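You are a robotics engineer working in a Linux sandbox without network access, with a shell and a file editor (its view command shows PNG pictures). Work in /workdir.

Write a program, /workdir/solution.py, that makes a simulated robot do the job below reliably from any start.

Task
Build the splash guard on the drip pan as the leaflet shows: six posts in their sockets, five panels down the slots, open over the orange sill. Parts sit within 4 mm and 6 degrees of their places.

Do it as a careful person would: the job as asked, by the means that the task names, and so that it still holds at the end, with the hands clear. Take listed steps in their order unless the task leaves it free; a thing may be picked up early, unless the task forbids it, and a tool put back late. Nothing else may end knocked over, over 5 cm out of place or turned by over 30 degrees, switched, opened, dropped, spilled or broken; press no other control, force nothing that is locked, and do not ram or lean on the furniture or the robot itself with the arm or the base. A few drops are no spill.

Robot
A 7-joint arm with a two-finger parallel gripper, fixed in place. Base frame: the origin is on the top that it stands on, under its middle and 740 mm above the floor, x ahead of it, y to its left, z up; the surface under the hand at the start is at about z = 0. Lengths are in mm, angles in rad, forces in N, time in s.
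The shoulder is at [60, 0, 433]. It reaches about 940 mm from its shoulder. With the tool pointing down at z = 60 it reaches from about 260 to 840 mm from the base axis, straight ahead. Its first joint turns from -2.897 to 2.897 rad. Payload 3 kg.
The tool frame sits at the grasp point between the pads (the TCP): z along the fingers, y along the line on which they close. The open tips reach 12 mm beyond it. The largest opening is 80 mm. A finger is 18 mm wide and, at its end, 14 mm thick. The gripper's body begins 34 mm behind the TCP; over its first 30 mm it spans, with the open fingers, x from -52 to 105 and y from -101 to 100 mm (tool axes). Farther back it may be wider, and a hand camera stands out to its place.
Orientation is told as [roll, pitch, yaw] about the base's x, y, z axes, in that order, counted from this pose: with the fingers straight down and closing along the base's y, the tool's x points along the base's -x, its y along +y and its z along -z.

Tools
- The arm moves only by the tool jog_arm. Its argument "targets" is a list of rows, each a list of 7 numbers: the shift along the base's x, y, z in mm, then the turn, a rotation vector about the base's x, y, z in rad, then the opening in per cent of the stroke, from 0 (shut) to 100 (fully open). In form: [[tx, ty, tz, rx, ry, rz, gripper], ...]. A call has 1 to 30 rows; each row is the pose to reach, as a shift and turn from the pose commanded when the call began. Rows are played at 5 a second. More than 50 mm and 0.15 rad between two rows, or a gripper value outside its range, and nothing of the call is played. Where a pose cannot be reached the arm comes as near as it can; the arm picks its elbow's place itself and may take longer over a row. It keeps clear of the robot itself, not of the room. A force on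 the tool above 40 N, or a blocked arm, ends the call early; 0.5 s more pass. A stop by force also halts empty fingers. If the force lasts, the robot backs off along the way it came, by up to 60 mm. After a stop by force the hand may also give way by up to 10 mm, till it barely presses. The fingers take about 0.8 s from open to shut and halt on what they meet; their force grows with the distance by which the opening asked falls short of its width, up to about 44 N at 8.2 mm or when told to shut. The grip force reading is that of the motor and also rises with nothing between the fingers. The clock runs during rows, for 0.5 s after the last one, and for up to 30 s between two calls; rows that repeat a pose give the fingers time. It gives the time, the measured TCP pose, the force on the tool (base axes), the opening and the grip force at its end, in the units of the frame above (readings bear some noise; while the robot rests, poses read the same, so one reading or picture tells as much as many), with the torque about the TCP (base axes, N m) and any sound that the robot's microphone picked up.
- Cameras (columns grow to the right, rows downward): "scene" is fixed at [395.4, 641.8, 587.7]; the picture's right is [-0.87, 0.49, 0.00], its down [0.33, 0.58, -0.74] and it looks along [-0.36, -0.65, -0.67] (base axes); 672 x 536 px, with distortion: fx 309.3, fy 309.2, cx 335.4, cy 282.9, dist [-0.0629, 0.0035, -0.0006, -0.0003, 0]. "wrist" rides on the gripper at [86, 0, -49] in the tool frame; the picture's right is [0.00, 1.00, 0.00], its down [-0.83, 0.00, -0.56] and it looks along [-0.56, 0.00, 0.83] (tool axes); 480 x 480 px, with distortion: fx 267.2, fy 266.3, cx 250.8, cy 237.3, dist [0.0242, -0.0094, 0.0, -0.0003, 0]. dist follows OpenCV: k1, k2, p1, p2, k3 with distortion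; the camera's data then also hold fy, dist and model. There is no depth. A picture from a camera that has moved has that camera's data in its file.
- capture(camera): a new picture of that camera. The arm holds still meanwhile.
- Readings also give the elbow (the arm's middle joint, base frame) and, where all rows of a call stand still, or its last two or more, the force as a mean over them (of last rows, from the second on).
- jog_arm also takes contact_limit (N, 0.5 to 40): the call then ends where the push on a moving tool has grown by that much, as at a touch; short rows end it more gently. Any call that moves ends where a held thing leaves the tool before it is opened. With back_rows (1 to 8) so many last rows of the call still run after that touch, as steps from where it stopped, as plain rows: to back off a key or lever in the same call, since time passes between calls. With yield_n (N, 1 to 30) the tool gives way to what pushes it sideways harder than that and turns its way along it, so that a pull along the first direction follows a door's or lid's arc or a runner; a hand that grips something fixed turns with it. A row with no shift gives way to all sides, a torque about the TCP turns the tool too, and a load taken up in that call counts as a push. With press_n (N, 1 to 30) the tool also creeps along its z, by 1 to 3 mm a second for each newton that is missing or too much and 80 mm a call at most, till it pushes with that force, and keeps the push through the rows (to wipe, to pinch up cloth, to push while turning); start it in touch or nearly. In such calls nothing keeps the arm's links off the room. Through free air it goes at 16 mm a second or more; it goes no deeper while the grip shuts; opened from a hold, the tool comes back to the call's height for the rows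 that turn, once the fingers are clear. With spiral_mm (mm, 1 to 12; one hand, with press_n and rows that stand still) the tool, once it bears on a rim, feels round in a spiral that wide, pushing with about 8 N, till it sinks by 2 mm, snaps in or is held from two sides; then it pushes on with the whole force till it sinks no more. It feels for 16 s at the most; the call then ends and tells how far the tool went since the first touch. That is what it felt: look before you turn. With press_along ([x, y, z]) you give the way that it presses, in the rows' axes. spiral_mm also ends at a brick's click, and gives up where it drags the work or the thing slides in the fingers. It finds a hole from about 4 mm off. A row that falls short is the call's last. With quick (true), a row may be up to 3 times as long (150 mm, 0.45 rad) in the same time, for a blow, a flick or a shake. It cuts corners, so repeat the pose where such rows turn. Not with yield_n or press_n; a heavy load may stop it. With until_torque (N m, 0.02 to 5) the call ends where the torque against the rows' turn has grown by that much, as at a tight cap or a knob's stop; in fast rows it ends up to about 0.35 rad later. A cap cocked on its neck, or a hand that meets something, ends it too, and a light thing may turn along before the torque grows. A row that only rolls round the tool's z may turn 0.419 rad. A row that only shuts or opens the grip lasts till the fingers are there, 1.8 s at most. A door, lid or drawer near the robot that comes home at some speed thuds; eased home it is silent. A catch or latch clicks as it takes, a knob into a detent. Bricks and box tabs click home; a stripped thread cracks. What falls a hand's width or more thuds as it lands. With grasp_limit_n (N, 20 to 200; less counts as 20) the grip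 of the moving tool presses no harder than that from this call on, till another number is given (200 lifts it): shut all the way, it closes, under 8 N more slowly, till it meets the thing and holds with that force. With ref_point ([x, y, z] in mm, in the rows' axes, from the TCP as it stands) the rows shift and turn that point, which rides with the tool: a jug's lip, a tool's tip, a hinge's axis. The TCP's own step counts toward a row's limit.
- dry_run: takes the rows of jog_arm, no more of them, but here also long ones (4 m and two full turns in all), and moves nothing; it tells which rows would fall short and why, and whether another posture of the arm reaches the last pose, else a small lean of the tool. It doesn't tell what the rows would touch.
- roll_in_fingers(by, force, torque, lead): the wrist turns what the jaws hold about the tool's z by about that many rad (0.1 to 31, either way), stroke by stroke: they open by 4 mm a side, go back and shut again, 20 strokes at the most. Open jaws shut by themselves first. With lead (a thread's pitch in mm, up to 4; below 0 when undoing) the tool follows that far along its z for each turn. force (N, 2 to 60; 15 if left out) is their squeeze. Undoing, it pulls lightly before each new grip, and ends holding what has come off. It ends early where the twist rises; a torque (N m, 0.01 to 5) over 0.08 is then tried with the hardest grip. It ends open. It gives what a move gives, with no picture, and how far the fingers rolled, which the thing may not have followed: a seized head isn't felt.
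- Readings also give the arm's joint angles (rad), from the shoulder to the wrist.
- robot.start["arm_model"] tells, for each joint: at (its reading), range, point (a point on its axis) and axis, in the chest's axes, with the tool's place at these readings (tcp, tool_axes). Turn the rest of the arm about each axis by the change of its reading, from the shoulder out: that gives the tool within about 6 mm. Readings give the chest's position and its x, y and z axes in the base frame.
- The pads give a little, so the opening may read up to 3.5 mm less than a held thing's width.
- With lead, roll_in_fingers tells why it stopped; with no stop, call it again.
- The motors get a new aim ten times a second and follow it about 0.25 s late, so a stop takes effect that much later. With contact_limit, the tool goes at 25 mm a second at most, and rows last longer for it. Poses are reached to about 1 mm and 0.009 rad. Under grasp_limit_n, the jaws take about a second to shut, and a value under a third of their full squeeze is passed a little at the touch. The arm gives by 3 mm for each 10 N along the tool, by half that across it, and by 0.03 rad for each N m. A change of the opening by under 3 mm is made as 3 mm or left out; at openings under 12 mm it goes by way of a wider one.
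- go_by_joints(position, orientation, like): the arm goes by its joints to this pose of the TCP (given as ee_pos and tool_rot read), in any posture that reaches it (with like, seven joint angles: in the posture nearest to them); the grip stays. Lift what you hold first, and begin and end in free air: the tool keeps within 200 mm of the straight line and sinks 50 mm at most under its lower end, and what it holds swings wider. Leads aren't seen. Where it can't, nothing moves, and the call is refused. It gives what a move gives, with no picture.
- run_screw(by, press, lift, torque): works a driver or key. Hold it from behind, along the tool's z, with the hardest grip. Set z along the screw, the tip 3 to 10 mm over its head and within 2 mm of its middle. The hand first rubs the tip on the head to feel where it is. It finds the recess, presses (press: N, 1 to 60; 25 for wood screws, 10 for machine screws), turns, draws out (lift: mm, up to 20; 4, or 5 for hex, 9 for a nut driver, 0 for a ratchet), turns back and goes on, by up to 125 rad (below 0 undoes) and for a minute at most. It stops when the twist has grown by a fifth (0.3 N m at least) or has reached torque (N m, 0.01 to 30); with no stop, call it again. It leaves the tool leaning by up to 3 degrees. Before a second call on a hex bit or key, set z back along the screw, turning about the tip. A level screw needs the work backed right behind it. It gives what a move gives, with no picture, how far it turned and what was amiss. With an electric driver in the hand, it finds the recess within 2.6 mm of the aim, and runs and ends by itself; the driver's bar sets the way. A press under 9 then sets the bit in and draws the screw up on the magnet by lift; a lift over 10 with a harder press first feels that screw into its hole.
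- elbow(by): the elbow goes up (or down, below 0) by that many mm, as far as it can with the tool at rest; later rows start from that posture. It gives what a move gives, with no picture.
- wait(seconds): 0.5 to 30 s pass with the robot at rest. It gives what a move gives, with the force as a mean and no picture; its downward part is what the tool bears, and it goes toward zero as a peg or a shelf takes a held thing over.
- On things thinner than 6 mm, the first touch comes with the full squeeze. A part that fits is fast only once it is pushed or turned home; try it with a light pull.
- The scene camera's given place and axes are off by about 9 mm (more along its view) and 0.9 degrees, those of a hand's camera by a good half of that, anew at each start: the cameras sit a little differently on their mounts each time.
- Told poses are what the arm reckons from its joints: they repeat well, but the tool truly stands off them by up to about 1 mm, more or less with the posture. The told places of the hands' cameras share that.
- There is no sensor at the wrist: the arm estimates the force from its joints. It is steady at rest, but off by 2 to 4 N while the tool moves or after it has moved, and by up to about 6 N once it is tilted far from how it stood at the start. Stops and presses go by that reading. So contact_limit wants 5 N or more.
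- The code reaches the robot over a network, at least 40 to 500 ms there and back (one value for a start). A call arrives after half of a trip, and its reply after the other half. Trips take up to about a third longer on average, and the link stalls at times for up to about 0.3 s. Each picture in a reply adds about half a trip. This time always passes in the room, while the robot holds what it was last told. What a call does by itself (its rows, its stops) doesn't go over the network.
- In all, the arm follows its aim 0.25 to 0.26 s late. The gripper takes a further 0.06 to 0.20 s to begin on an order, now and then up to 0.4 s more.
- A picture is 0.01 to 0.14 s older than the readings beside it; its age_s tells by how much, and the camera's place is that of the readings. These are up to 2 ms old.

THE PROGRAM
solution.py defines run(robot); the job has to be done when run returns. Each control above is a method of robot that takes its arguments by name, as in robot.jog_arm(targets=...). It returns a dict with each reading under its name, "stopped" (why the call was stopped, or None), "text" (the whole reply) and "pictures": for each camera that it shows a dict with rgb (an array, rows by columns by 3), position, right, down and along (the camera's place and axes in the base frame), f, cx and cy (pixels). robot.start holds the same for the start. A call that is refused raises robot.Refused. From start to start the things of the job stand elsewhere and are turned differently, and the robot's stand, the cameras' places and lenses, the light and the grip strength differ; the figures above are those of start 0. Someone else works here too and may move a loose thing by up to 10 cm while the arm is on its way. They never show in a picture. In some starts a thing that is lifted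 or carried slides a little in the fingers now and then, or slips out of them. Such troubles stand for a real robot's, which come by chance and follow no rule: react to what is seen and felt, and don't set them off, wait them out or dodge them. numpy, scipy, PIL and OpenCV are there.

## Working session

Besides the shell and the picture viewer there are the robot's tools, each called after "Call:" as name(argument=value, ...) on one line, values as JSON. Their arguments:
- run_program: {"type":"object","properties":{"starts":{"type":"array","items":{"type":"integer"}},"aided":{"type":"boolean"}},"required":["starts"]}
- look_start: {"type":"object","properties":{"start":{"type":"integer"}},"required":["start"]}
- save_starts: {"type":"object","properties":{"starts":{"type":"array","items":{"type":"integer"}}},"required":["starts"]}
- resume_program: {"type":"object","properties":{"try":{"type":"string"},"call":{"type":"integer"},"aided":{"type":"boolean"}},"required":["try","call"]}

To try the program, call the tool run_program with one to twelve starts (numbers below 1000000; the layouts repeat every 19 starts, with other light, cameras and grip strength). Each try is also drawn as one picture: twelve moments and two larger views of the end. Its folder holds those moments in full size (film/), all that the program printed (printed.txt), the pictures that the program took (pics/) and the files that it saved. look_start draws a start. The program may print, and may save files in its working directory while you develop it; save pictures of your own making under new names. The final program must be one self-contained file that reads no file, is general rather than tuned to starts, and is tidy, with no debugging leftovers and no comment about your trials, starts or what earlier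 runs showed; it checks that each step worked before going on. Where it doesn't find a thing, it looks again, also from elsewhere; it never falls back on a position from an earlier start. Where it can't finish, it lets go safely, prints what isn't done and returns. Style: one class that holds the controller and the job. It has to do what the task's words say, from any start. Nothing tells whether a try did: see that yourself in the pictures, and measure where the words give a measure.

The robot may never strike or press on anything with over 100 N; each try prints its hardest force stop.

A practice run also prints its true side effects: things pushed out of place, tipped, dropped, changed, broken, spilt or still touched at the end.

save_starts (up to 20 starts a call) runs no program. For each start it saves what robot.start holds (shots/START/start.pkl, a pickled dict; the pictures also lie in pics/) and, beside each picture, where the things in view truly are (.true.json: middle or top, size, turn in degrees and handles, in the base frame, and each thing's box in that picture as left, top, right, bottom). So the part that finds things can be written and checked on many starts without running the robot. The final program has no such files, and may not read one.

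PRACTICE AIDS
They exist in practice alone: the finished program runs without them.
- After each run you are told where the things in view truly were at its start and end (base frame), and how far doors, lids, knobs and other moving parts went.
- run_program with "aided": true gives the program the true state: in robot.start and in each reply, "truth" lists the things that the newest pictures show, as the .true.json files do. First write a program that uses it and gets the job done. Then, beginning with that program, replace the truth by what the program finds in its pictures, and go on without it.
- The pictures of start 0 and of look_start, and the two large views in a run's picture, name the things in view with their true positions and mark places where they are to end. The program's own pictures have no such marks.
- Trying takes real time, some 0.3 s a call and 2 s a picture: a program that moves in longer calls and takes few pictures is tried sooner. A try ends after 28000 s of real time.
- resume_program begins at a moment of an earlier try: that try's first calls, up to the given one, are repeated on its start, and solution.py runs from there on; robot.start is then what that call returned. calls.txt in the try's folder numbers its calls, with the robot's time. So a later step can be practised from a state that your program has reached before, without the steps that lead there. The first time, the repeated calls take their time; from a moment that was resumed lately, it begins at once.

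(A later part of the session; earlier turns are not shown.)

```bash
cd /workdir && wc -l src/* dev/*.py && cat src/10_head.py src/20_vision.py
```

```text
   195 src/10_head.py
   343 src/20_vision.py
    39 src/22_panel.py
    68 src/23_held.py
    58 src/24_fallen.py
    57 src/25_kinds.py
   325 src/30_motion.py
   244 src/40_job.py
    33 dev/ba.py
    41 dev/ba0.py
    40 dev/base.py
    35 dev/cam.py
    28 dev/e1.py
    25 dev/e2.py
    29 dev/e3.py
     8 dev/e4.py
     9 dev/e5.py
    14 dev/e6.py
     8 dev/ed.py
    64 dev/footer.py
    19 dev/h4.py
    14 dev/heldpics.py
   107 dev/job1.py
    24 dev/kin.py
    26 dev/ld.py
    10 dev/mont.py
    23 dev/off.py
    43 dev/old_21_held.py
    20 dev/ov.py
    28 dev/p1.py
    23 dev/p2.py
    25 dev/refs.py
    28 dev/replay.py
     6 dev/room.py
    38 dev/sim.py
    20 dev/slides.py
    15 dev/t1.py
     9 dev/t_fallen.py
    27 dev/t_held.py
    39 dev/t_held2.py
    20 dev/tri.py
    16 dev/xbase.py
  2243 total
"""Builds the splash guard: six posts into the pan's sockets, then five panels down their slots."""
import math
from types import SimpleNamespace as Record

import cv2
import numpy as np
from scipy import ndimage
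from scipy.optimize import least_squares
from scipy.spatial.transform import Rotation

# The kit (mm).
BOARD_Z = 8.0
RIM_Z = 32.0
SOCKET_CIRCLE = 135.0
DISC_RADIUS = 13.3
POST_RADIUS = 12.0
POST_BODY = 85.0
POST_FOOT = 17.0
NOTCH_HALF = 3.8
CORE_RADIUS = 2.1
PANEL_LENGTH, PANEL_THICK, PANEL_HEIGHT, PANEL_CHAMFER = 125.0, 3.0, 80.0, 3.05
HOLDER_TOP_Z = 111.0
RACK_TOP_Z = 88.0

# The workplace, in the frame of the kit's board: x from the holder to the rack, y to the wall.
HOLDER_AT = np.array([-305.0, -5.0, 0.0])
HOLDER_GRID = np.array([(x, y) for x in (-65.0, 0.0, 65.0) for y in (-45.0, 45.0)])
PAN_AT = np.array([0.0, -70.0, RIM_Z])
RACK_AT = np.array([300.0, -4.0, 0.0])
WORKPLACE = np.array([[(-2000, 12, 648), (2000, 2000, 2000)],      # the shelf
                      [(-2000, 368, -200), (2000, 2000, 2000)],    # the wall
                      [(-2000, -2000, -200), (2000, 2000, 45)],    # the bench with what lies on it
                      [(-382, -62, 0), (-228, 52, 111)],           # the full holder
                      [(237, -120, 0), (363, 112, 88)],            # the full rack
                      [(-225, 171, 0), (225, 330, 90)],            # the leaflet, in three steps
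                      [(-225, 217, 0), (225, 330, 177)],
                      [(-225, 264, 0), (225, 330, 265)]], float)
GUARD_BOX = np.array([(-150, -150, -RIM_Z), (150, 150, POST_BODY)])
LEAFLET = np.array([(x, 171 + 140 * t, 265 * t) for x in np.linspace(-225, 225, 31) for t in np.linspace(0, 1, 21)])

# The hand, as boxes in the tool frame (lower and upper corner).
HAND_BOXES = np.array([[(-9, -28, -34), (9, 28, 12)],
                       [(-32, -102, -110), (32, 102, -34)],
                       [(-52, -35, -110), (-32, 35, -34)],
                       [(32, -35, -110), (105, 35, -34)],
                       [(-48, -48, -290), (48, 48, -110)]], float)
CAMERA_AT = np.array([86.0, 0.0, -49.0])
STROKE = 80.0
FINGER_TIP = 10.3

OVERSHOOT = 2.5     # a part is aimed this far below its seat
SEATED = 2.5        # and counts as home if it stands no prouder than this

UP = np.array([0.0, 0.0, 1.0])
DOWNWARD = np.diag([-1.0, 1.0, -1.0])


# ---------------------------------------------------------------- poses

def turn(vector):
    return Rotation.from_rotvec(vector).as_matrix()


def turn_vector(matrix):
    return Rotation.from_matrix(matrix).as_rotvec()


def turn_between(a, b):
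    """Rotation vectors that turn the directions a onto the directions b."""
    normal = np.cross(a, b)
    sine = np.linalg.norm(normal, axis=-1, keepdims=True)
    return normal / (sine + 1e-9) * np.arctan2(sine, (a * b).sum(-1, keepdims=True))


def pose(position=(0, 0, 0), rotation=None):
    frame = np.eye(4)
    frame[:3, 3] = position
    if rotation is not None:
        frame[:3, :3] = rotation
    return frame


def upright(position, yaw):
    return pose(position, turn(UP * yaw))


def yaw_of(frame):
    return math.atan2(frame[1, 0], frame[0, 0])


def heading(angle):
    angle = np.asarray(angle, float)
    return np.stack([np.cos(angle), np.sin(angle), np.zeros_like(angle)], -1)


def apply(frame, points):
    return np.asarray(points, float) @ frame[:3, :3].T + frame[:3, 3]


def inverse(frame):
    return pose(-frame[:3, :3].T @ frame[:3, 3], frame[:3, :3].T)


def shifted(frame, shift):
    return pose(frame[:3, 3] + shift, frame[:3, :3])


def nudged(frame, change):
    """The frame after a shift and a turn in its own axes."""
    return frame @ pose(change[:3], turn(change[3:6]))


def gap(a, b):
    """Distance and angle between two frames."""
    return np.linalg.norm(a[:3, 3] - b[:3, 3]), np.linalg.norm(turn_vector(a[:3, :3] @ b[:3, :3].T))


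def hand_pose(position, yaw, tilt=0.0):
    """The tool with its camera looking towards yaw; a positive tilt raises the camera."""
    return pose(position, turn(UP * yaw) @ turn([0, tilt, 0]) @ DOWNWARD)


def box_distance(points, boxes):
    """Distance from each point to the nearest of the boxes; negative inside."""
    outside = np.maximum(boxes[:, 0] - points[..., None, :], points[..., None, :] - boxes[:, 1])
    return (np.linalg.norm(np.maximum(outside, 0), axis=-1) + np.minimum(outside.max(-1), 0)).min(-1)


# ---------------------------------------------------------------- kinematics

def arm_chain(start):
    model = start["arm_model"]
    chest = pose(start["chest position"], np.array(start["chest axes"], float).T)
    axes = np.array(model["axis"]) @ chest[:3, :3].T
    low, high = np.array(model["range"]).T
    tool = pose(model["tcp"], Rotation.from_matrix(np.array(model["tool_axes"]).T).as_matrix())
    return Record(at=np.array(model["at"]), low=low, high=high, points=apply(chest, model["point"]),
                  axes=axes / np.linalg.norm(axes, axis=1, keepdims=True), tool=chest @ tool)


def forward(chain, joints):
    """Tool frames, joint places and joint axes for rows of joint angles."""
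    count = len(joints)
    rotation, shift = np.tile(np.eye(3), (count, 1, 1)), np.zeros((count, 3))
    places, axes = np.empty((count, 7, 3)), np.empty((count, 7, 3))
    for j in range(7):
        places[:, j] = rotation @ chain.points[j] + shift
        axes[:, j] = rotation @ chain.axes[j]
        rotation = rotation @ turn(np.outer(joints[:, j] - chain.at[j], chain.axes[j]))
        shift = places[:, j] - rotation @ chain.points[j]
    tools = np.tile(np.eye(4), (count, 1, 1))
    tools[:, :3, :3] = rotation @ chain.tool[:3, :3]
    tools[:, :3, 3] = rotation @ chain.tool[:3, 3] + shift
    return tools, places, axes


def solve_joints(chain, targets, joints, rounds):
    """Joint angles that reach the targets by least joint motion, and what they miss them by (mm)."""
    lever = 300.0
    for _ in range(rounds):
        tools, places, axes = forward(chain, joints)
        error = np.c_[(targets[..., :3, 3] - tools[:, :3, 3]) / lever,
                      turn_vector(targets[..., :3, :3] @ tools[:, :3, :3].transpose(0, 2, 1))]
        jacobian = np.concatenate([np.cross(axes, tools[:, None, :3, 3] - places) / lever, axes], 2)
        normal = jacobian.transpose(0, 2, 1) @ jacobian + 1e-3 * np.eye(6)
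        step = (jacobian @ np.linalg.solve(normal, error[..., None]))[..., 0]
        step *= np.minimum(1, 0.4 / (np.abs(step).max(1, keepdims=True) + 1e-9))
        joints = np.clip(joints + step, chain.low, chain.high)
    return joints, np.linalg.norm(error, axis=1) * lever


def seed_joints(chain, target):
    """A spread of postures from which to search for the target: elbow up or aside, wrist inside or outside."""
    offset = target[:3, 3] - chain.points[0]
    bearing = math.atan2(offset[1], offset[0])
    seeds = np.array([(bearing + swing, lean, -swing, bend, twist, nod, 0.0) for swing in np.linspace(-1.5, 1.5, 9)
                      for lean, bend, twist, nod in ((0.4, 2.2, 0.0, 0.9), (0.8, 2.2, 0.9 * swing, 0.9),
                                                     (0.2, 2.7, 2.4, -0.2), (0.2, 2.7, -2.4, -0.2))])
    wanted = target[:3, 0] @ forward(chain, seeds)[0][:, :3, :3]
    middle = (chain.low[6] + chain.high[6]) / 2
    seeds[:, 6] = (np.arctan2(wanted[:, 1], wanted[:, 0]) - middle + np.pi) % (2 * np.pi) + middle - np.pi
    scatter = np.random.default_rng(0).normal(0, (0.5, 0.4, 0.5, 0.3, 1.2, 0.4, 0.8), (3, *seeds.shape))
    return np.clip(np.vstack([seeds, *(seeds + scatter)]), chain.low, chain.high)


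def arm_spheres(places, axes):
    """Centres and radii of spheres that cover the elbow, the forearm and the wrist."""
    elbow, wrist, flange = places[:, 3], places[:, 4], places[:, 6]
    along = axes[:, 4]
    top = wrist + along * ((elbow - wrist) * along).sum(1, keepdims=True)
    centres = [elbow + 60 * axes[:, 3], elbow - 60 * axes[:, 3], places[:, 2], top, top + 60 * along,
               top + 130 * along, top + 200 * along, top + 280 * along, wrist, flange - 130 * axes[:, 6]]
    return np.stack(centres, 1), np.array([62, 62, 65, 62, 64, 64, 80, 105, 115, 60.0])


# ---------------------------------------------------------------- pictures

def camera_frame(picture):
    axes = np.c_[picture["right"], picture["down"], picture["along"]]
    return pose(picture["position"], Rotation.from_matrix(axes).as_matrix())


def make_view(picture, mount=np.eye(4), mount_error=np.zeros(6)):
    """A picture with the frames of its camera and of what carries it, and the channels that tell the parts apart."""
    rgb, told = picture["rgb"].astype(np.float32), camera_frame(picture)
    matrix = np.array([[picture["f"], 0, picture["cx"]], [0, picture.get("fy", picture["f"]), picture["cy"]], [0, 0, 1]])
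    red, green, blue = np.moveaxis(rgb, 2, 0)
    return Record(told=told, frame=nudged(told, mount_error), tool=told @ inverse(mount), matrix=matrix,
                  distortion=np.array(picture.get("dist", np.zeros(5)), float), rgb=rgb, gray=rgb.mean(2),
                  blue=blue - 0.75 * red, white=np.log(0.7 * blue + 0.3 * green + 10),
                  is_blue=((blue > 1.25 * red + 4) & (blue > 1.15 * green + 2)).astype(np.float32),
                  is_orange=((red > 1.55 * green + 6) & (red > 2.2 * blue) & (red > 60)).astype(np.float32))


def project(view, points):
    local = (np.asarray(points, float) - view.frame[:3, 3]) @ view.frame[:3, :3]
    depth = np.maximum(local[..., 2], 1e-3)
    x, y = local[..., 0] / depth, local[..., 1] / depth
    r2 = np.minimum(x * x + y * y, 3.0)
    k1, k2, p1, p2, k3 = view.distortion
    radial = 1 + r2 * (k1 + r2 * (k2 + r2 * k3))
    u = x * radial + 2 * p1 * x * y + p2 * (r2 + 2 * x * x)
    v = y * radial + p1 * (r2 + 2 * y * y) + 2 * p2 * x * y
    return np.stack([view.matrix[0, 0] * u + view.matrix[0, 2], view.matrix[1, 1] * v + view.matrix[1, 2]], -1)


def rays(view, pixels):
    flat = cv2.undistortPoints(np.asarray(pixels, float).reshape(-1, 1, 2), view.matrix, view.distortion)[:, 0]
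    return np.c_[flat, np.ones(len(flat))] @ view.frame[:3, :3].T


def on_plane(view, pixels, height):
    directions = rays(view, pixels)
    return view.frame[:3, 3] + directions * (height - view.frame[2, 3]) / np.minimum(directions[:, 2:], -1e-3)


def in_picture(view, pixels, border=3):
    size = np.array(view.gray.shape[::-1])
    return ((pixels > border) & (pixels < size - 1 - border)).all(-1)


def sample(image, pixels):
    """The image's values at a table of pixels."""
    pixels = pixels.astype(np.float32)
    return cv2.remap(image, pixels[..., 0], pixels[..., 1], cv2.INTER_LINEAR, borderMode=cv2.BORDER_REPLICATE)


def plan_grid(frame, half_x, half_y, step):
    """Points of the frame's x-y plane, laid out as a picture."""
    x, y = np.meshgrid(np.arange(-half_x, half_x + step / 2, step), np.arange(-half_y, half_y + step / 2, step))
    return apply(frame, np.stack([x, y, np.zeros_like(x)], -1))


def rectify(view, image, grid):
    """The image as it lies on the grid's points, and where it covers them."""
    pixels = project(view, grid)
    return sample(image, pixels), in_picture(view, pixels, 1)


def match(image, template, floor):
    """Normalised correlation at each pixel; the floor keeps flat regions from scoring."""
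    template = (template - template.mean()) / template.std()
    mean = cv2.blur(image, template.shape[::-1])
    variance = np.maximum(cv2.blur(image * image, template.shape[::-1]) - mean * mean, 0)
    return cv2.filter2D(image, -1, (template / template.size).astype(np.float32)) / np.sqrt(variance + floor ** 2)


def peaks(score, spacing, least, most):
    """The best local maxima, as (row, column)."""
    score, found = score.copy(), []
    while len(found) < most and score.max() > least:
        row, column = np.unravel_index(score.argmax(), score.shape)
        found.append((row, column))
        cv2.circle(score, (int(column), int(row)), int(spacing), -1, -1)
    return found


def outline(points, tangents, outwards):
    """Samples of an edge: where it is, how it runs and which way leads from its bright side to its dark side."""
    return np.stack(np.broadcast_arrays(points, tangents, outwards), -2).reshape(-1, 3, 3).astype(float)


def segment(a, b, outward, count):
    a, b = np.asarray(a, float), np.asarray(b, float)
    return outline(a + np.outer((np.arange(count) + 0.5) / count, b - a), (b - a) / np.linalg.norm(b - a), outward)


def arc(radius, angles, height=0.0):
    return outline(radius * heading(angles) + UP * height, heading(np.asarray(angles) + np.pi / 2), heading(angles))


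def moved(frame, edge):
    edge = edge @ frame[:3, :3].T
    edge[:, 0] += frame[:3, 3]
    return edge


def find_edges(view, image, edge, reach, contrast):
    """Where the picture shows each sample of the edge: pixels, normals and which were found.

    In an image of several channels any change of colour counts, whichever side is the brighter.
    """
    pixels = project(view, edge[:, 0])
    run = project(view, edge[:, 0] + 0.1 * edge[:, 1]) - pixels
    normals = run[:, ::-1] * (1, -1) / (np.linalg.norm(run, axis=1, keepdims=True) + 1e-9)
    side = ((project(view, edge[:, 0] + 0.1 * edge[:, 2]) - pixels) * normals).sum(1, keepdims=True)
    normals = np.where(side < 0, -normals, normals)
    offsets = np.arange(-reach - 1.5, reach + 1.6, 0.25)
    profile = sample(image, pixels[:, None] + offsets[:, None] * normals[:, None])
    drop = -4 * ndimage.gaussian_filter1d(profile, 2.5, axis=1, order=1, mode="nearest")
    if image.ndim == 3:
        drop = np.sqrt((drop ** 2).mean(2))
    best = 6 + (drop * (1 - 0.4 * (offsets / reach) ** 2))[:, 6:-6].argmax(1)
    rows = np.arange(len(edge))
    for _ in range(3):
        best += (drop[rows, best + 1] > drop[rows, best]).astype(int) - (drop[rows, best - 1] > drop[rows, best])
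    before, peak, after = drop[rows, best - 1], drop[rows, best], drop[rows, best + 1]
    offset = offsets[best] + 0.25 * np.clip(0.5 * (before - after) / np.minimum(before - 2 * peak + after, -1e-6), -1, 1)
    pixels = pixels + offset[:, None] * normals
    return pixels, normals, (peak > contrast) & (np.abs(offset) < reach) & in_picture(view, pixels)


def fit_edges(view, image, edge, frame, spread, reaches, contrast=2.0):
    """Moves the frame till its edge lies on the picture's.

    spread tells how far each of its six freedoms is expected to be off. Returns the frame and, for each
    sample of the edge, whether the picture bears it out.
    """
    spread = np.r_[spread, 0.3]
    change = np.zeros(7)
    for reach in reaches:
        pixels, normals, found = find_edges(view, image, moved(nudged(frame, change * spread), edge), reach, contrast)

        def misses(trial):
            seen = project(view, apply(nudged(frame, trial * spread), edge[:, 0]))
            return ((seen - pixels) * normals).sum(1) + trial[6] * spread[6]

        def residuals(trial):
            miss = misses(trial)[found] / 0.5
            scale = max(reach / 2, 1.0)
            return np.r_[np.sign(miss) * scale * np.sqrt(np.log1p((miss / scale) ** 2)), trial]

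        change = least_squares(residuals, change, max_nfev=12).x
    return nudged(frame, change * spread), found & (np.abs(misses(change)) < 0.9)


# ---------------------------------------------------------------- the pan
# Its frame lies in the middle of the rim's plane; socket k is at k * 60 degrees, the sill between sockets 5 and 0.

SOCKETS = [upright(SOCKET_CIRCLE * heading(k * np.pi / 3), k * np.pi / 3) for k in range(6)]
SOCKET_PLACES = np.array([socket[:3, 3] for socket in SOCKETS])
DISC_SAMPLES = 32
DISCS = np.concatenate([moved(socket, arc(DISC_RADIUS, np.arange(DISC_SAMPLES) * 2 * np.pi / DISC_SAMPLES))
                        for socket in SOCKETS])


def disc_scores(view, grid, step):
    """How much each grid point looks like a white disc with a dark hole."""
    flat, covered = rectify(view, np.log(view.gray + 10), grid)
    radius = np.linalg.norm(plan_grid(pose(), 16, 16, step), axis=2)
    template = cv2.GaussianBlur(((radius < DISC_RADIUS) & (radius > 7)).astype(np.float32), (0, 0), 1.5 / step)
    return match(flat, template, 0.12) * covered


def sill_scores(view, frame):
    """For each side of the pan, the share of it that is orange."""
    shares = np.linspace(0.25, 0.75, 9)[:, None, None]
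    points = SOCKET_PLACES * (1 - shares) + np.roll(SOCKET_PLACES, 1, 0) * shares + 10 * UP
    pixels = project(view, apply(frame, points))
    return (sample(cv2.dilate(view.is_orange, np.ones((3, 3))), pixels) * in_picture(view, pixels)).mean(0)


def search_pan(view, centre, half, slack, with_posts=False):
    """The pan's rough frame from its sockets, or the posts in them, and its sill; or None."""
    step = 2.0
    grid = plan_grid(pose((centre[0], centre[1], RIM_Z)), half, half, step)
    score = disc_scores(view, grid, step)
    found = [(grid[spot], score[spot]) for spot in peaks(score, 20 / step, 0.3, 40)]
    if with_posts:
        tops = spot_post_tops(view, (centre[0], centre[1], RIM_Z + POST_BODY), half, 16, 1.5)
        found += [(top[:3, 3] - POST_BODY * UP, mark) for top, mark in tops]
    if len(found) < 3:
        return None
    places, marks = map(np.array, zip(*found))
    best, best_mark = None, 0.0
    for a in places:
        for b in places[np.abs(np.linalg.norm(places - a, axis=1) - SOCKET_CIRCLE) < slack]:
            yaw = math.atan2(*(b - a)[1::-1]) - 2 * np.pi / 3
            frame = upright((a + b) / 2 - SOCKET_CIRCLE * math.cos(np.pi / 6) * heading(yaw + np.pi / 6), yaw)
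            distances = np.linalg.norm(apply(frame, SOCKET_PLACES)[:, None] - places, axis=2)
            near, nearest = distances.min(1) < 1.5 * slack, distances.argmin(1)
            if near.sum() < 3:
                continue
            frame = align(SOCKET_PLACES[near], places[nearest[near]])
            sill = sill_scores(view, frame)
            mark = marks[nearest[near]].sum() + 2 * sill.max()
            if sill.max() > 0.5 and mark > best_mark:
                best, best_mark = frame @ upright((0, 0, 0), sill.argmax() * np.pi / 3), mark
    return best


def align(model, seen, weights=None):
    """The upright frame that lays the model's points on those seen."""
    middles = [np.average(points, 0, weights) for points in (model, seen)]
    a, b = (model - middles[0]) @ (1, 1j, 0), (seen - middles[1]) @ (1, 1j, 0)
    yaw = np.angle(np.average(b * a.conj(), weights=weights))
    return upright(middles[1] - turn(UP * yaw) @ middles[0], yaw)


def spot_sockets(view, frame, half):
    """The sockets that show near where the frame has them: their numbers and pixels."""
    numbers, pixels = [], []
    for k, socket in enumerate(SOCKETS):
        grid = plan_grid(frame @ socket, half + 16, half + 16, 1.0)
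        score = disc_scores(view, grid, 1.0)[16:-16, 16:-16]
        for spot in peaks(score, 1, 0.45, 1):
            pixel = project(view, grid[16:-16, 16:-16][spot])
            if in_picture(view, pixel, 8):
                numbers.append(k)
                pixels.append(pixel)
    return numbers, np.array(pixels).reshape(-1, 2)


def disc_samples(numbers):
    return DISCS.reshape(6, DISC_SAMPLES, 3, 3)[list(numbers)].reshape(-1, 3, 3)


FINGER_TIPS = np.concatenate([segment((9, side * 42, FINGER_TIP), (9, side * 49, FINGER_TIP), (0, 0, -1), 30)
                              for side in (-1, 1)])


def fit_mount(views, frame):
    """The hand camera's mounting error and the pan's frame, from views of the sockets and the open fingers."""
    spread = np.array([6, 6, 10, 0.012, 0.012, 0.012, 50, 50, 0.05, 0.004, 0.004, 0.3, 0.3, 3.0])
    spotted = [spot_sockets(view, frame, 26) for view in views]
    sights = [(view, numbers, pixels) for view, (numbers, pixels) in zip(views, spotted) if len(numbers) >= 2]
    if len(sights) < 3:
        return None

    def place(trial):
        for view in views:
            view.frame = nudged(view.told, trial[:6] * spread[:6])
        return nudged(frame, trial[6:12] * spread[6:12])

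    def centre_misses(trial):
        pan = place(trial)
        return np.concatenate([(project(view, apply(pan, SOCKET_PLACES[numbers])) - pixels).ravel()
                               for view, numbers, pixels in sights] + [0.5 * trial])

    def edges(trial):
        """Each edge with its view, its image, and by how many pixels it seems shifted."""
        pan, (bloom, tip_shift) = place(trial), trial[12:] * spread[12:]
        return ([(view, view.gray, moved(pan, disc_samples(numbers)), bloom) for view, numbers, _ in sights]
                + [(views[0], fingers, moved(views[0].tool, FINGER_TIPS), tip_shift)])

    def edge_misses(trial):
        misses = [((project(view, edge[:, 0]) - pixels) * normals).sum(1)[found] + shift
                  for (view, _, edge, shift), (pixels, normals, found) in zip(edges(trial), seen)]
        return np.concatenate(misses + [0.3 * trial])

    fingers = np.mean([view.gray for view in views], 0)
    change = least_squares(centre_misses, np.zeros(len(spread)), loss="soft_l1").x
    for tip_reach, loss in ((15.0, "soft_l1"), (4.0, "cauchy")):
        seen = [find_edges(view, image, edge, tip_reach if image is fingers else 2.5, 3.0)
                for view, image, edge, _ in edges(change)]
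        result = least_squares(edge_misses, change, loss=loss, f_scale=0.4)
        change = result.x
    if np.percentile(np.abs(result.fun), 75) > 0.7:
        return None
    return change[:6] * spread[:6], place(change)


# ---------------------------------------------------------------- posts
# A post's frame lies in the middle of its top, z up along it, x through one of its three slots.

THIRDS = [upright((0, 0, 0), k * 2 * np.pi / 3) for k in range(3)]


def post_top_outline():
    lip = math.sqrt(POST_RADIUS ** 2 - NOTCH_HALF ** 2)
    first = math.asin(NOTCH_HALF / POST_RADIUS) + 0.12
    third = np.concatenate([arc(POST_RADIUS - 0.1, np.linspace(first, 2 * np.pi / 3 - first, 10)),
                            segment((4, NOTCH_HALF, 0), (lip - 0.7, NOTCH_HALF, 0), (0, -1, 0), 6),
                            segment((4, -NOTCH_HALF, 0), (lip - 0.7, -NOTCH_HALF, 0), (0, 1, 0), 6),
                            segment((CORE_RADIUS, -2, 0), (CORE_RADIUS, 2, 0), (1, 0, 0), 3)])
    return np.concatenate([moved(frame, third) for frame in THIRDS])


POST_TOP = post_top_outline()


def post_top_template(yaw, step):
    points = plan_grid(upright((0, 0, 0), -yaw), 14, 14, step)
    depth = POST_RADIUS - np.linalg.norm(points, axis=2)
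    for frame in THIRDS:
        local = apply(frame, points)
        depth = np.minimum(depth, np.maximum(CORE_RADIUS - local[..., 0], np.abs(local[..., 1]) - NOTCH_HALF))
    return np.clip(0.5 + depth / (1.5 * step), 0, 1)


def spot_post_tops(view, centre, half, most, step=1.0):
    """Frames and marks of the post tops that show at the centre's height around it, best first."""
    grid = plan_grid(pose(centre), half + 14, half + 14, step)
    flat, covered = rectify(view, np.maximum(view.blue, 0), grid)
    yaws = np.arange(20) * np.pi / 30
    scores = np.array([match(flat, post_top_template(yaw, step), 4.0) for yaw in yaws]) * covered
    inner = round(14 / step)
    scores, grid = scores[:, inner:-inner, inner:-inner], grid[inner:-inner, inner:-inner]
    best = scores.max(0)
    return [(upright(grid[spot], yaws[scores[:, spot[0], spot[1]].argmax()]), best[spot])
            for spot in peaks(best, 24 / step, 0.5, most)]


def fit_post_top(view, frame):
    """The top's exact frame at the given height, and the share of its outline that shows."""
    frame, borne = fit_edges(view, view.blue, POST_TOP, frame, (3, 3, 0.01, 1e-4, 1e-4, 0.2), (3.0, 2.0, 1.5), 1.5)
    return frame, borne.mean()


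def search_holder(views, centre, half):
    """The frame of the holder's grid of posts (x either way along it) and the share of them that shows blue."""
    step = 6.0
    grid = plan_grid(pose((centre[0], centre[1], 0)), half, half, step)
    blue, seen = 0.0, 0.5
    for view in views:
        for height in (40, 56, 72, 88, 104):
            flat, covered = rectify(view, cv2.blur(view.is_blue, (3, 3)), grid + height * UP)
            blue, seen = blue + flat * covered, seen + covered
    columns = (blue / seen).astype(np.float32)
    best = (0.0, None)
    for yaw in np.arange(0, np.pi, np.pi / 60):
        offsets = HOLDER_GRID @ turn(UP * yaw)[:2, :2].T / step
        score = np.mean([ndimage.shift(columns, -offset[::-1], order=1) for offset in offsets], 0)
        if score.max() > best[0]:
            best = (score.max(), upright(grid[np.unravel_index(score.argmax(), score.shape)], yaw))
    return best[1], best[0]
```

```bash
cd /workdir && cat src/22_panel.py src/23_held.py src/24_fallen.py
```

```text
# ---------------------------------------------------------------- panels
# A panel's frame lies in the middle of its top edge, x along it, z up.

HALVES = [upright((0, 0, 0), k * np.pi) for k in range(2)]
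EDGE_HALF = PANEL_LENGTH / 2 - PANEL_CHAMFER
PANEL_TOP = np.concatenate([segment((-EDGE_HALF + 2, side * PANEL_THICK / 2, 0), (EDGE_HALF - 2, side * PANEL_THICK / 2, 0),
                                    (0, side, 0), 24) for side in (-1, 1)])


def spot_panel_tops(view, frame, half_x, half_y, most):
    """Frames and marks of the bright top edges that lie about along the frame's x, best first."""
    step = 0.75
    offsets = plan_grid(pose(), PANEL_LENGTH / 2 + 6, 6, step)
    template = (np.clip((PANEL_THICK / 2 - np.abs(offsets[..., 1])) / step + 0.5, 0, 1)
                * np.clip((PANEL_LENGTH / 2 - 1 - np.abs(offsets[..., 0])) / step + 0.5, 0, 1))
    rows, columns = np.array(template.shape) // 2
    found = []
    for yaw in np.radians(np.arange(-4.5, 4.6, 1.5)):
        turned = frame @ upright((0, 0, 0), yaw)
        grid = plan_grid(turned, half_x + columns * step, half_y + rows * step, step)
        flat, covered = rectify(view, view.white, grid)
        ridge = cv2.morphologyEx(flat, cv2.MORPH_TOPHAT, np.ones((11, 1)))
        score = (match(np.minimum(ridge, 0.2), template, 0.015) * covered)[rows:-rows, columns:-columns]
        grid, best = grid[rows:-rows, columns:-columns], score.argmax(1)
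        for row, _ in peaks(score.max(1, keepdims=True), 15 / step, 0.35, most + 2):
            found.append((pose(grid[row, best[row]], turned[:3, :3]), score[row, best[row]]))
    tops = []
    for top, mark in sorted(found, key=lambda item: -item[1]):
        if all(abs((top[:3, 3] - other[:3, 3]) @ frame[:3, 1]) > 15 for other, _ in tops):
            tops.append((top, mark))
    return tops[:most]


def fit_panel_top(view, frame):
    """The top edge's exact line at the given height, and the share of its outline that shows."""
    frame, borne = fit_edges(view, view.white, PANEL_TOP, frame, (0.01, 2, 0.01, 1e-4, 1e-4, 0.03), (2.5, 1.5), 0.02)
    return frame, borne.mean()


# ---------------------------------------------------------------- a part in the fingers
# A silhouette is a list of features that count equally; a feature is a list of edges that all have to show.

def post_silhouette(eye):
    """A post as seen from above and aside: its flanks, the near rim of its shoulder and its top."""
    facing = math.atan2(eye[1], eye[0])
    grazing = math.acos(min(POST_RADIUS / np.hypot(*eye[:2]), 1.0))
    flanks = [segment(POST_RADIUS * heading(angle) - 28 * UP, POST_RADIUS * heading(angle) - (POST_BODY - 2) * UP,
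                      heading(angle), 14) for angle in (facing - grazing, facing + grazing)]
    angles = facing + np.linspace(-1.15, 1.15, 25)
    shoulder = arc(POST_RADIUS, angles[np.abs((angles + np.pi / 3) % (2 * np.pi / 3) - np.pi / 3) > 0.36], -POST_BODY)
    return [[np.concatenate(flanks)], [shoulder], [POST_TOP[::2]]]


def panel_silhouette(eye):
    """The strip that a panel's narrow faces show to an eye in its plane: its long sides, its ends and its bends."""
    half = np.array([(PANEL_LENGTH / 2, 0, PANEL_CHAMFER - PANEL_HEIGHT), (PANEL_LENGTH / 2, 0, -PANEL_CHAMFER), (EDGE_HALF, 0, 0)])
    corners = np.vstack([half * (-1, 1, 1), half[::-1]])
    bearings = np.arctan2(corners[:, 0] - eye[0], eye[2] - corners[:, 2])
    corners = corners[bearings.argmin():bearings.argmax() + 1]
    rim = np.concatenate([np.linspace(a, b, 50) for a, b in zip(corners, corners[1:])])
    bearings = np.arctan2(rim[:, 0] - eye[0], eye[2] - rim[:, 2])
    side = np.array([0.0, 1.0, 0.0])

    def flanks(first, last, count):
        wanted = np.linspace(first, last, count)
        points = np.stack([np.interp(wanted, bearings, coordinate) for coordinate in rim.T], 1)
        tangents = np.c_[np.cos(wanted), 0 * wanted, np.sin(wanted)]
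        return [outline(points + way * side * PANEL_THICK / 2, tangents, way * side) for way in (-1, 1)]

    def across(corner):
        return segment(corner - 0.8 * side, corner + 0.8 * side, (1, 0, 0), 3)

    first, last = bearings[[0, -1]]
    bends = [across(corner) for corner in corners[1:-1] if np.linalg.norm(corner - eye) < 110]
    return [flanks(first + 0.05, last - 0.05, 24), flanks(first + 0.012, first + 0.04, 4) + [across(corners[0])],
            flanks(last - 0.04, last - 0.012, 4) + [across(corners[-1])]] + ([[np.concatenate(bends)]] if bends else [])


def fit_held(view, kind, held):
    """A part's frame in the tool's after it may have slid between the pads, and how clearly (0 to 1) it shows there."""
    image = np.log(cv2.GaussianBlur(view.rgb, (0, 0), 0.8) + 15)
    features = [[moved(held, edge) for edge in feature]
                for feature in kind.silhouette(apply(inverse(view.tool @ held), view.frame[:3, 3]))]
    features = features[:1] + [feature for feature in features[1:]
                               if in_picture(view, project(view, apply(view.tool, feature[-1][:, 0])), 6).any()]
    edges = [edge for feature in features for edge in feature]
    edge, counts = np.concatenate(edges), np.array([len(edge) for edge in edges])
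    spread = np.array([4.0, 0.5, 4.0, 0.004, 0.07, 0.003])

    def marks(slides, reach):
        spins, shifts = view.tool[:3, :3] @ turn(slides[:, 3:]), apply(view.tool, slides[:, :3])
        on, along = (project(view, points @ spins.transpose(0, 2, 1) + shifts[:, None])
                     for points in (edge[:, 0], edge[:, 0] + 0.1 * edge[:, 1]))
        across = reach * (along - on)[..., ::-1] * (1, -1) / (np.linalg.norm(along - on, axis=2, keepdims=True) + 1e-9)
        steps = np.linalg.norm(sample(image, on - across) - sample(image, on + across), axis=2)
        means = np.add.reduceat(steps / (steps + kind.contrast), np.cumsum(counts) - counts, axis=1) / counts
        return np.minimum.reduceat(means, np.cumsum([0] + [len(feature) for feature in features[:-1]]), axis=1).mean(1)

    random, kept = np.random.default_rng(0), np.zeros((1, 6))
    for width, count, reach in ((1.0, 16000, 3.0), (0.25, 6000, 2.5), (0.1, 3000, 2.0), (0.04, 1500, 1.5), (0.02, 1000, 1.5)):
        scatter = width * spread * random.normal(size=(count, 6)) * random.uniform(0.1, 1.3, (count, 1))
        trials = np.vstack([kept, kept[random.integers(len(kept), size=count)] + scatter])
        kept = trials[np.argsort(0.05 * np.linalg.norm(trials / spread, axis=1) - marks(trials, reach))[:50]]
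    tool, _ = fit_edges(view, view.rgb, edge, nudged(view.tool, kept[0]), (0.7, 0.5, 0.7, 0.01, 0.007, 0.004), (1.5,), 1.2)
    return inverse(view.tool) @ tool @ held, marks(kept[:1], 1.5)[0]


# ---------------------------------------------------------------- a part that has fallen
# Its lying frame is in its middle: x along it (a post's from foot to top), y across it, z up.
# Its rim is a list of sides; on a round part, a sample's z tells how far a slanting view moves it along x.

POST_HALF = (POST_BODY + POST_FOOT) / 2
POST_RIM = [segment((-30, POST_RADIUS, 0), (48, POST_RADIUS, 0), (0, 1, 0), 6),
            segment((-30, -POST_RADIUS, 0), (48, -POST_RADIUS, 0), (0, -1, 0), 6),
            segment((POST_HALF, -5, 11), (POST_HALF, 5, 11), (1, 0, 0), 2),
            np.concatenate([segment((-50, 7, -4), (-41, 7, -8), (0, 1, 0), 2),
                            segment((-50, -7, -4), (-41, -7, -8), (0, -1, 0), 2),
                            segment((-POST_HALF, -2, -4), (-POST_HALF, 2, -4), (-1, 0, 0), 1)])]
PANEL_RIM = [moved(half, side) for half in HALVES for side in (
    segment((-EDGE_HALF, PANEL_HEIGHT / 2, 0), (EDGE_HALF, PANEL_HEIGHT / 2, 0), (0, 1, 0), 6),
    segment((PANEL_LENGTH / 2, -36, 0), (PANEL_LENGTH / 2, 36, 0), (1, 0, 0), 4))]


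def rim_marks(view, kind, image, trials, reach):
    """For each trial (place, roll, pitch, yaw): how clearly, up to 1, the view shows the part lying there."""
    along, across, _ = Rotation.from_euler("xyz", trials[:, 3:]).as_matrix().transpose(2, 0, 1)
    slant = 0.0
    if kind.is_round:
        sight = trials[:, :3] - view.frame[:3, 3]
        across = np.cross(along, sight)
        length = np.linalg.norm(across, axis=1, keepdims=True) + 1e-9
        across, slant = across / length, np.abs((along * sight).sum(1, keepdims=True)) / length
    rim, axes = np.concatenate(kind.rim), np.stack([along, across, slant * along], 1)
    inner, outer = (project(view, trials[:, None, :3] + (rim[:, 0] + way * reach * rim[:, 2]) @ axes) for way in (-1, 1))
    steps = np.tanh((sample(image, inner) - sample(image, outer)) / kind.rim_contrast) * in_picture(view, outer)
    counts = np.array([len(side) for side in kind.rim])
    sides = np.add.reduceat(steps, np.cumsum(counts) - counts, axis=1) / counts
    return 0.75 * sides.mean(1) + 0.25 * sides.min(1)


def search_fallen(views, kind, centre, half, is_free):
    """The lying frame of a part that two of the views show within half of the centre, where is_free allows; or None."""
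    images = [cv2.GaussianBlur(getattr(view, kind.channel), (0, 0), 1.0) for view in views]

    def marks(trials, reach):
        each = np.sort([np.concatenate([rim_marks(view, kind, image, trials[k:k + 20000], reach)
                                        for k in range(0, len(trials), 20000)]) for view, image in zip(views, images)], 0)
        return 0.6 * each[-2] + 0.4 * np.maximum(each, 0).mean(0)

    random, count = np.random.default_rng(0), 40000 + int(3 * half ** 2)
    slopes = np.array([0.0 if kind.is_round else 0.6, 0.3])
    trials = np.c_[centre[:2] + random.uniform(-half, half, (count, 2)), 5 + np.abs(random.normal(0, 28, count)),
                   slopes * random.normal(size=(count, 2)) * random.random((count, 1)), random.uniform(-np.pi, np.pi, count)]
    for reach, keep in ((11.0, 600), (8.0, 200), (5.0, 80), (3.0, 40), (2.0, 20), (1.2, 10), (1.0, 1)):
        trials = trials[is_free(trials[:, :3]) & (np.abs(trials[:, 3:5]) <= 2 * slopes + 0.01).all(1)]
        kept = trials[np.argsort(-marks(trials, reach))[:keep]]
        kept = np.vstack([kept, kept * (1, 1, 1, -1, -1, 1) + (0, 0, 0, 0, 0, np.pi)])
        spread = reach * np.array([0.7, 0.7, 1.0, 0.04 * slopes[0], 0.02, 0.015])
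        scatter = spread * random.normal(size=(12000, 6)) * random.uniform(0.05, 1, (12000, 1))
        trials = np.vstack([kept, kept[random.integers(len(kept), size=12000)] + scatter])
    if not len(kept) or marks(kept[:1], 3.0)[0] < 0.5:
        return None
    return pose(kept[0, :3], Rotation.from_euler("xyz", kept[0, 3:]).as_matrix())
```

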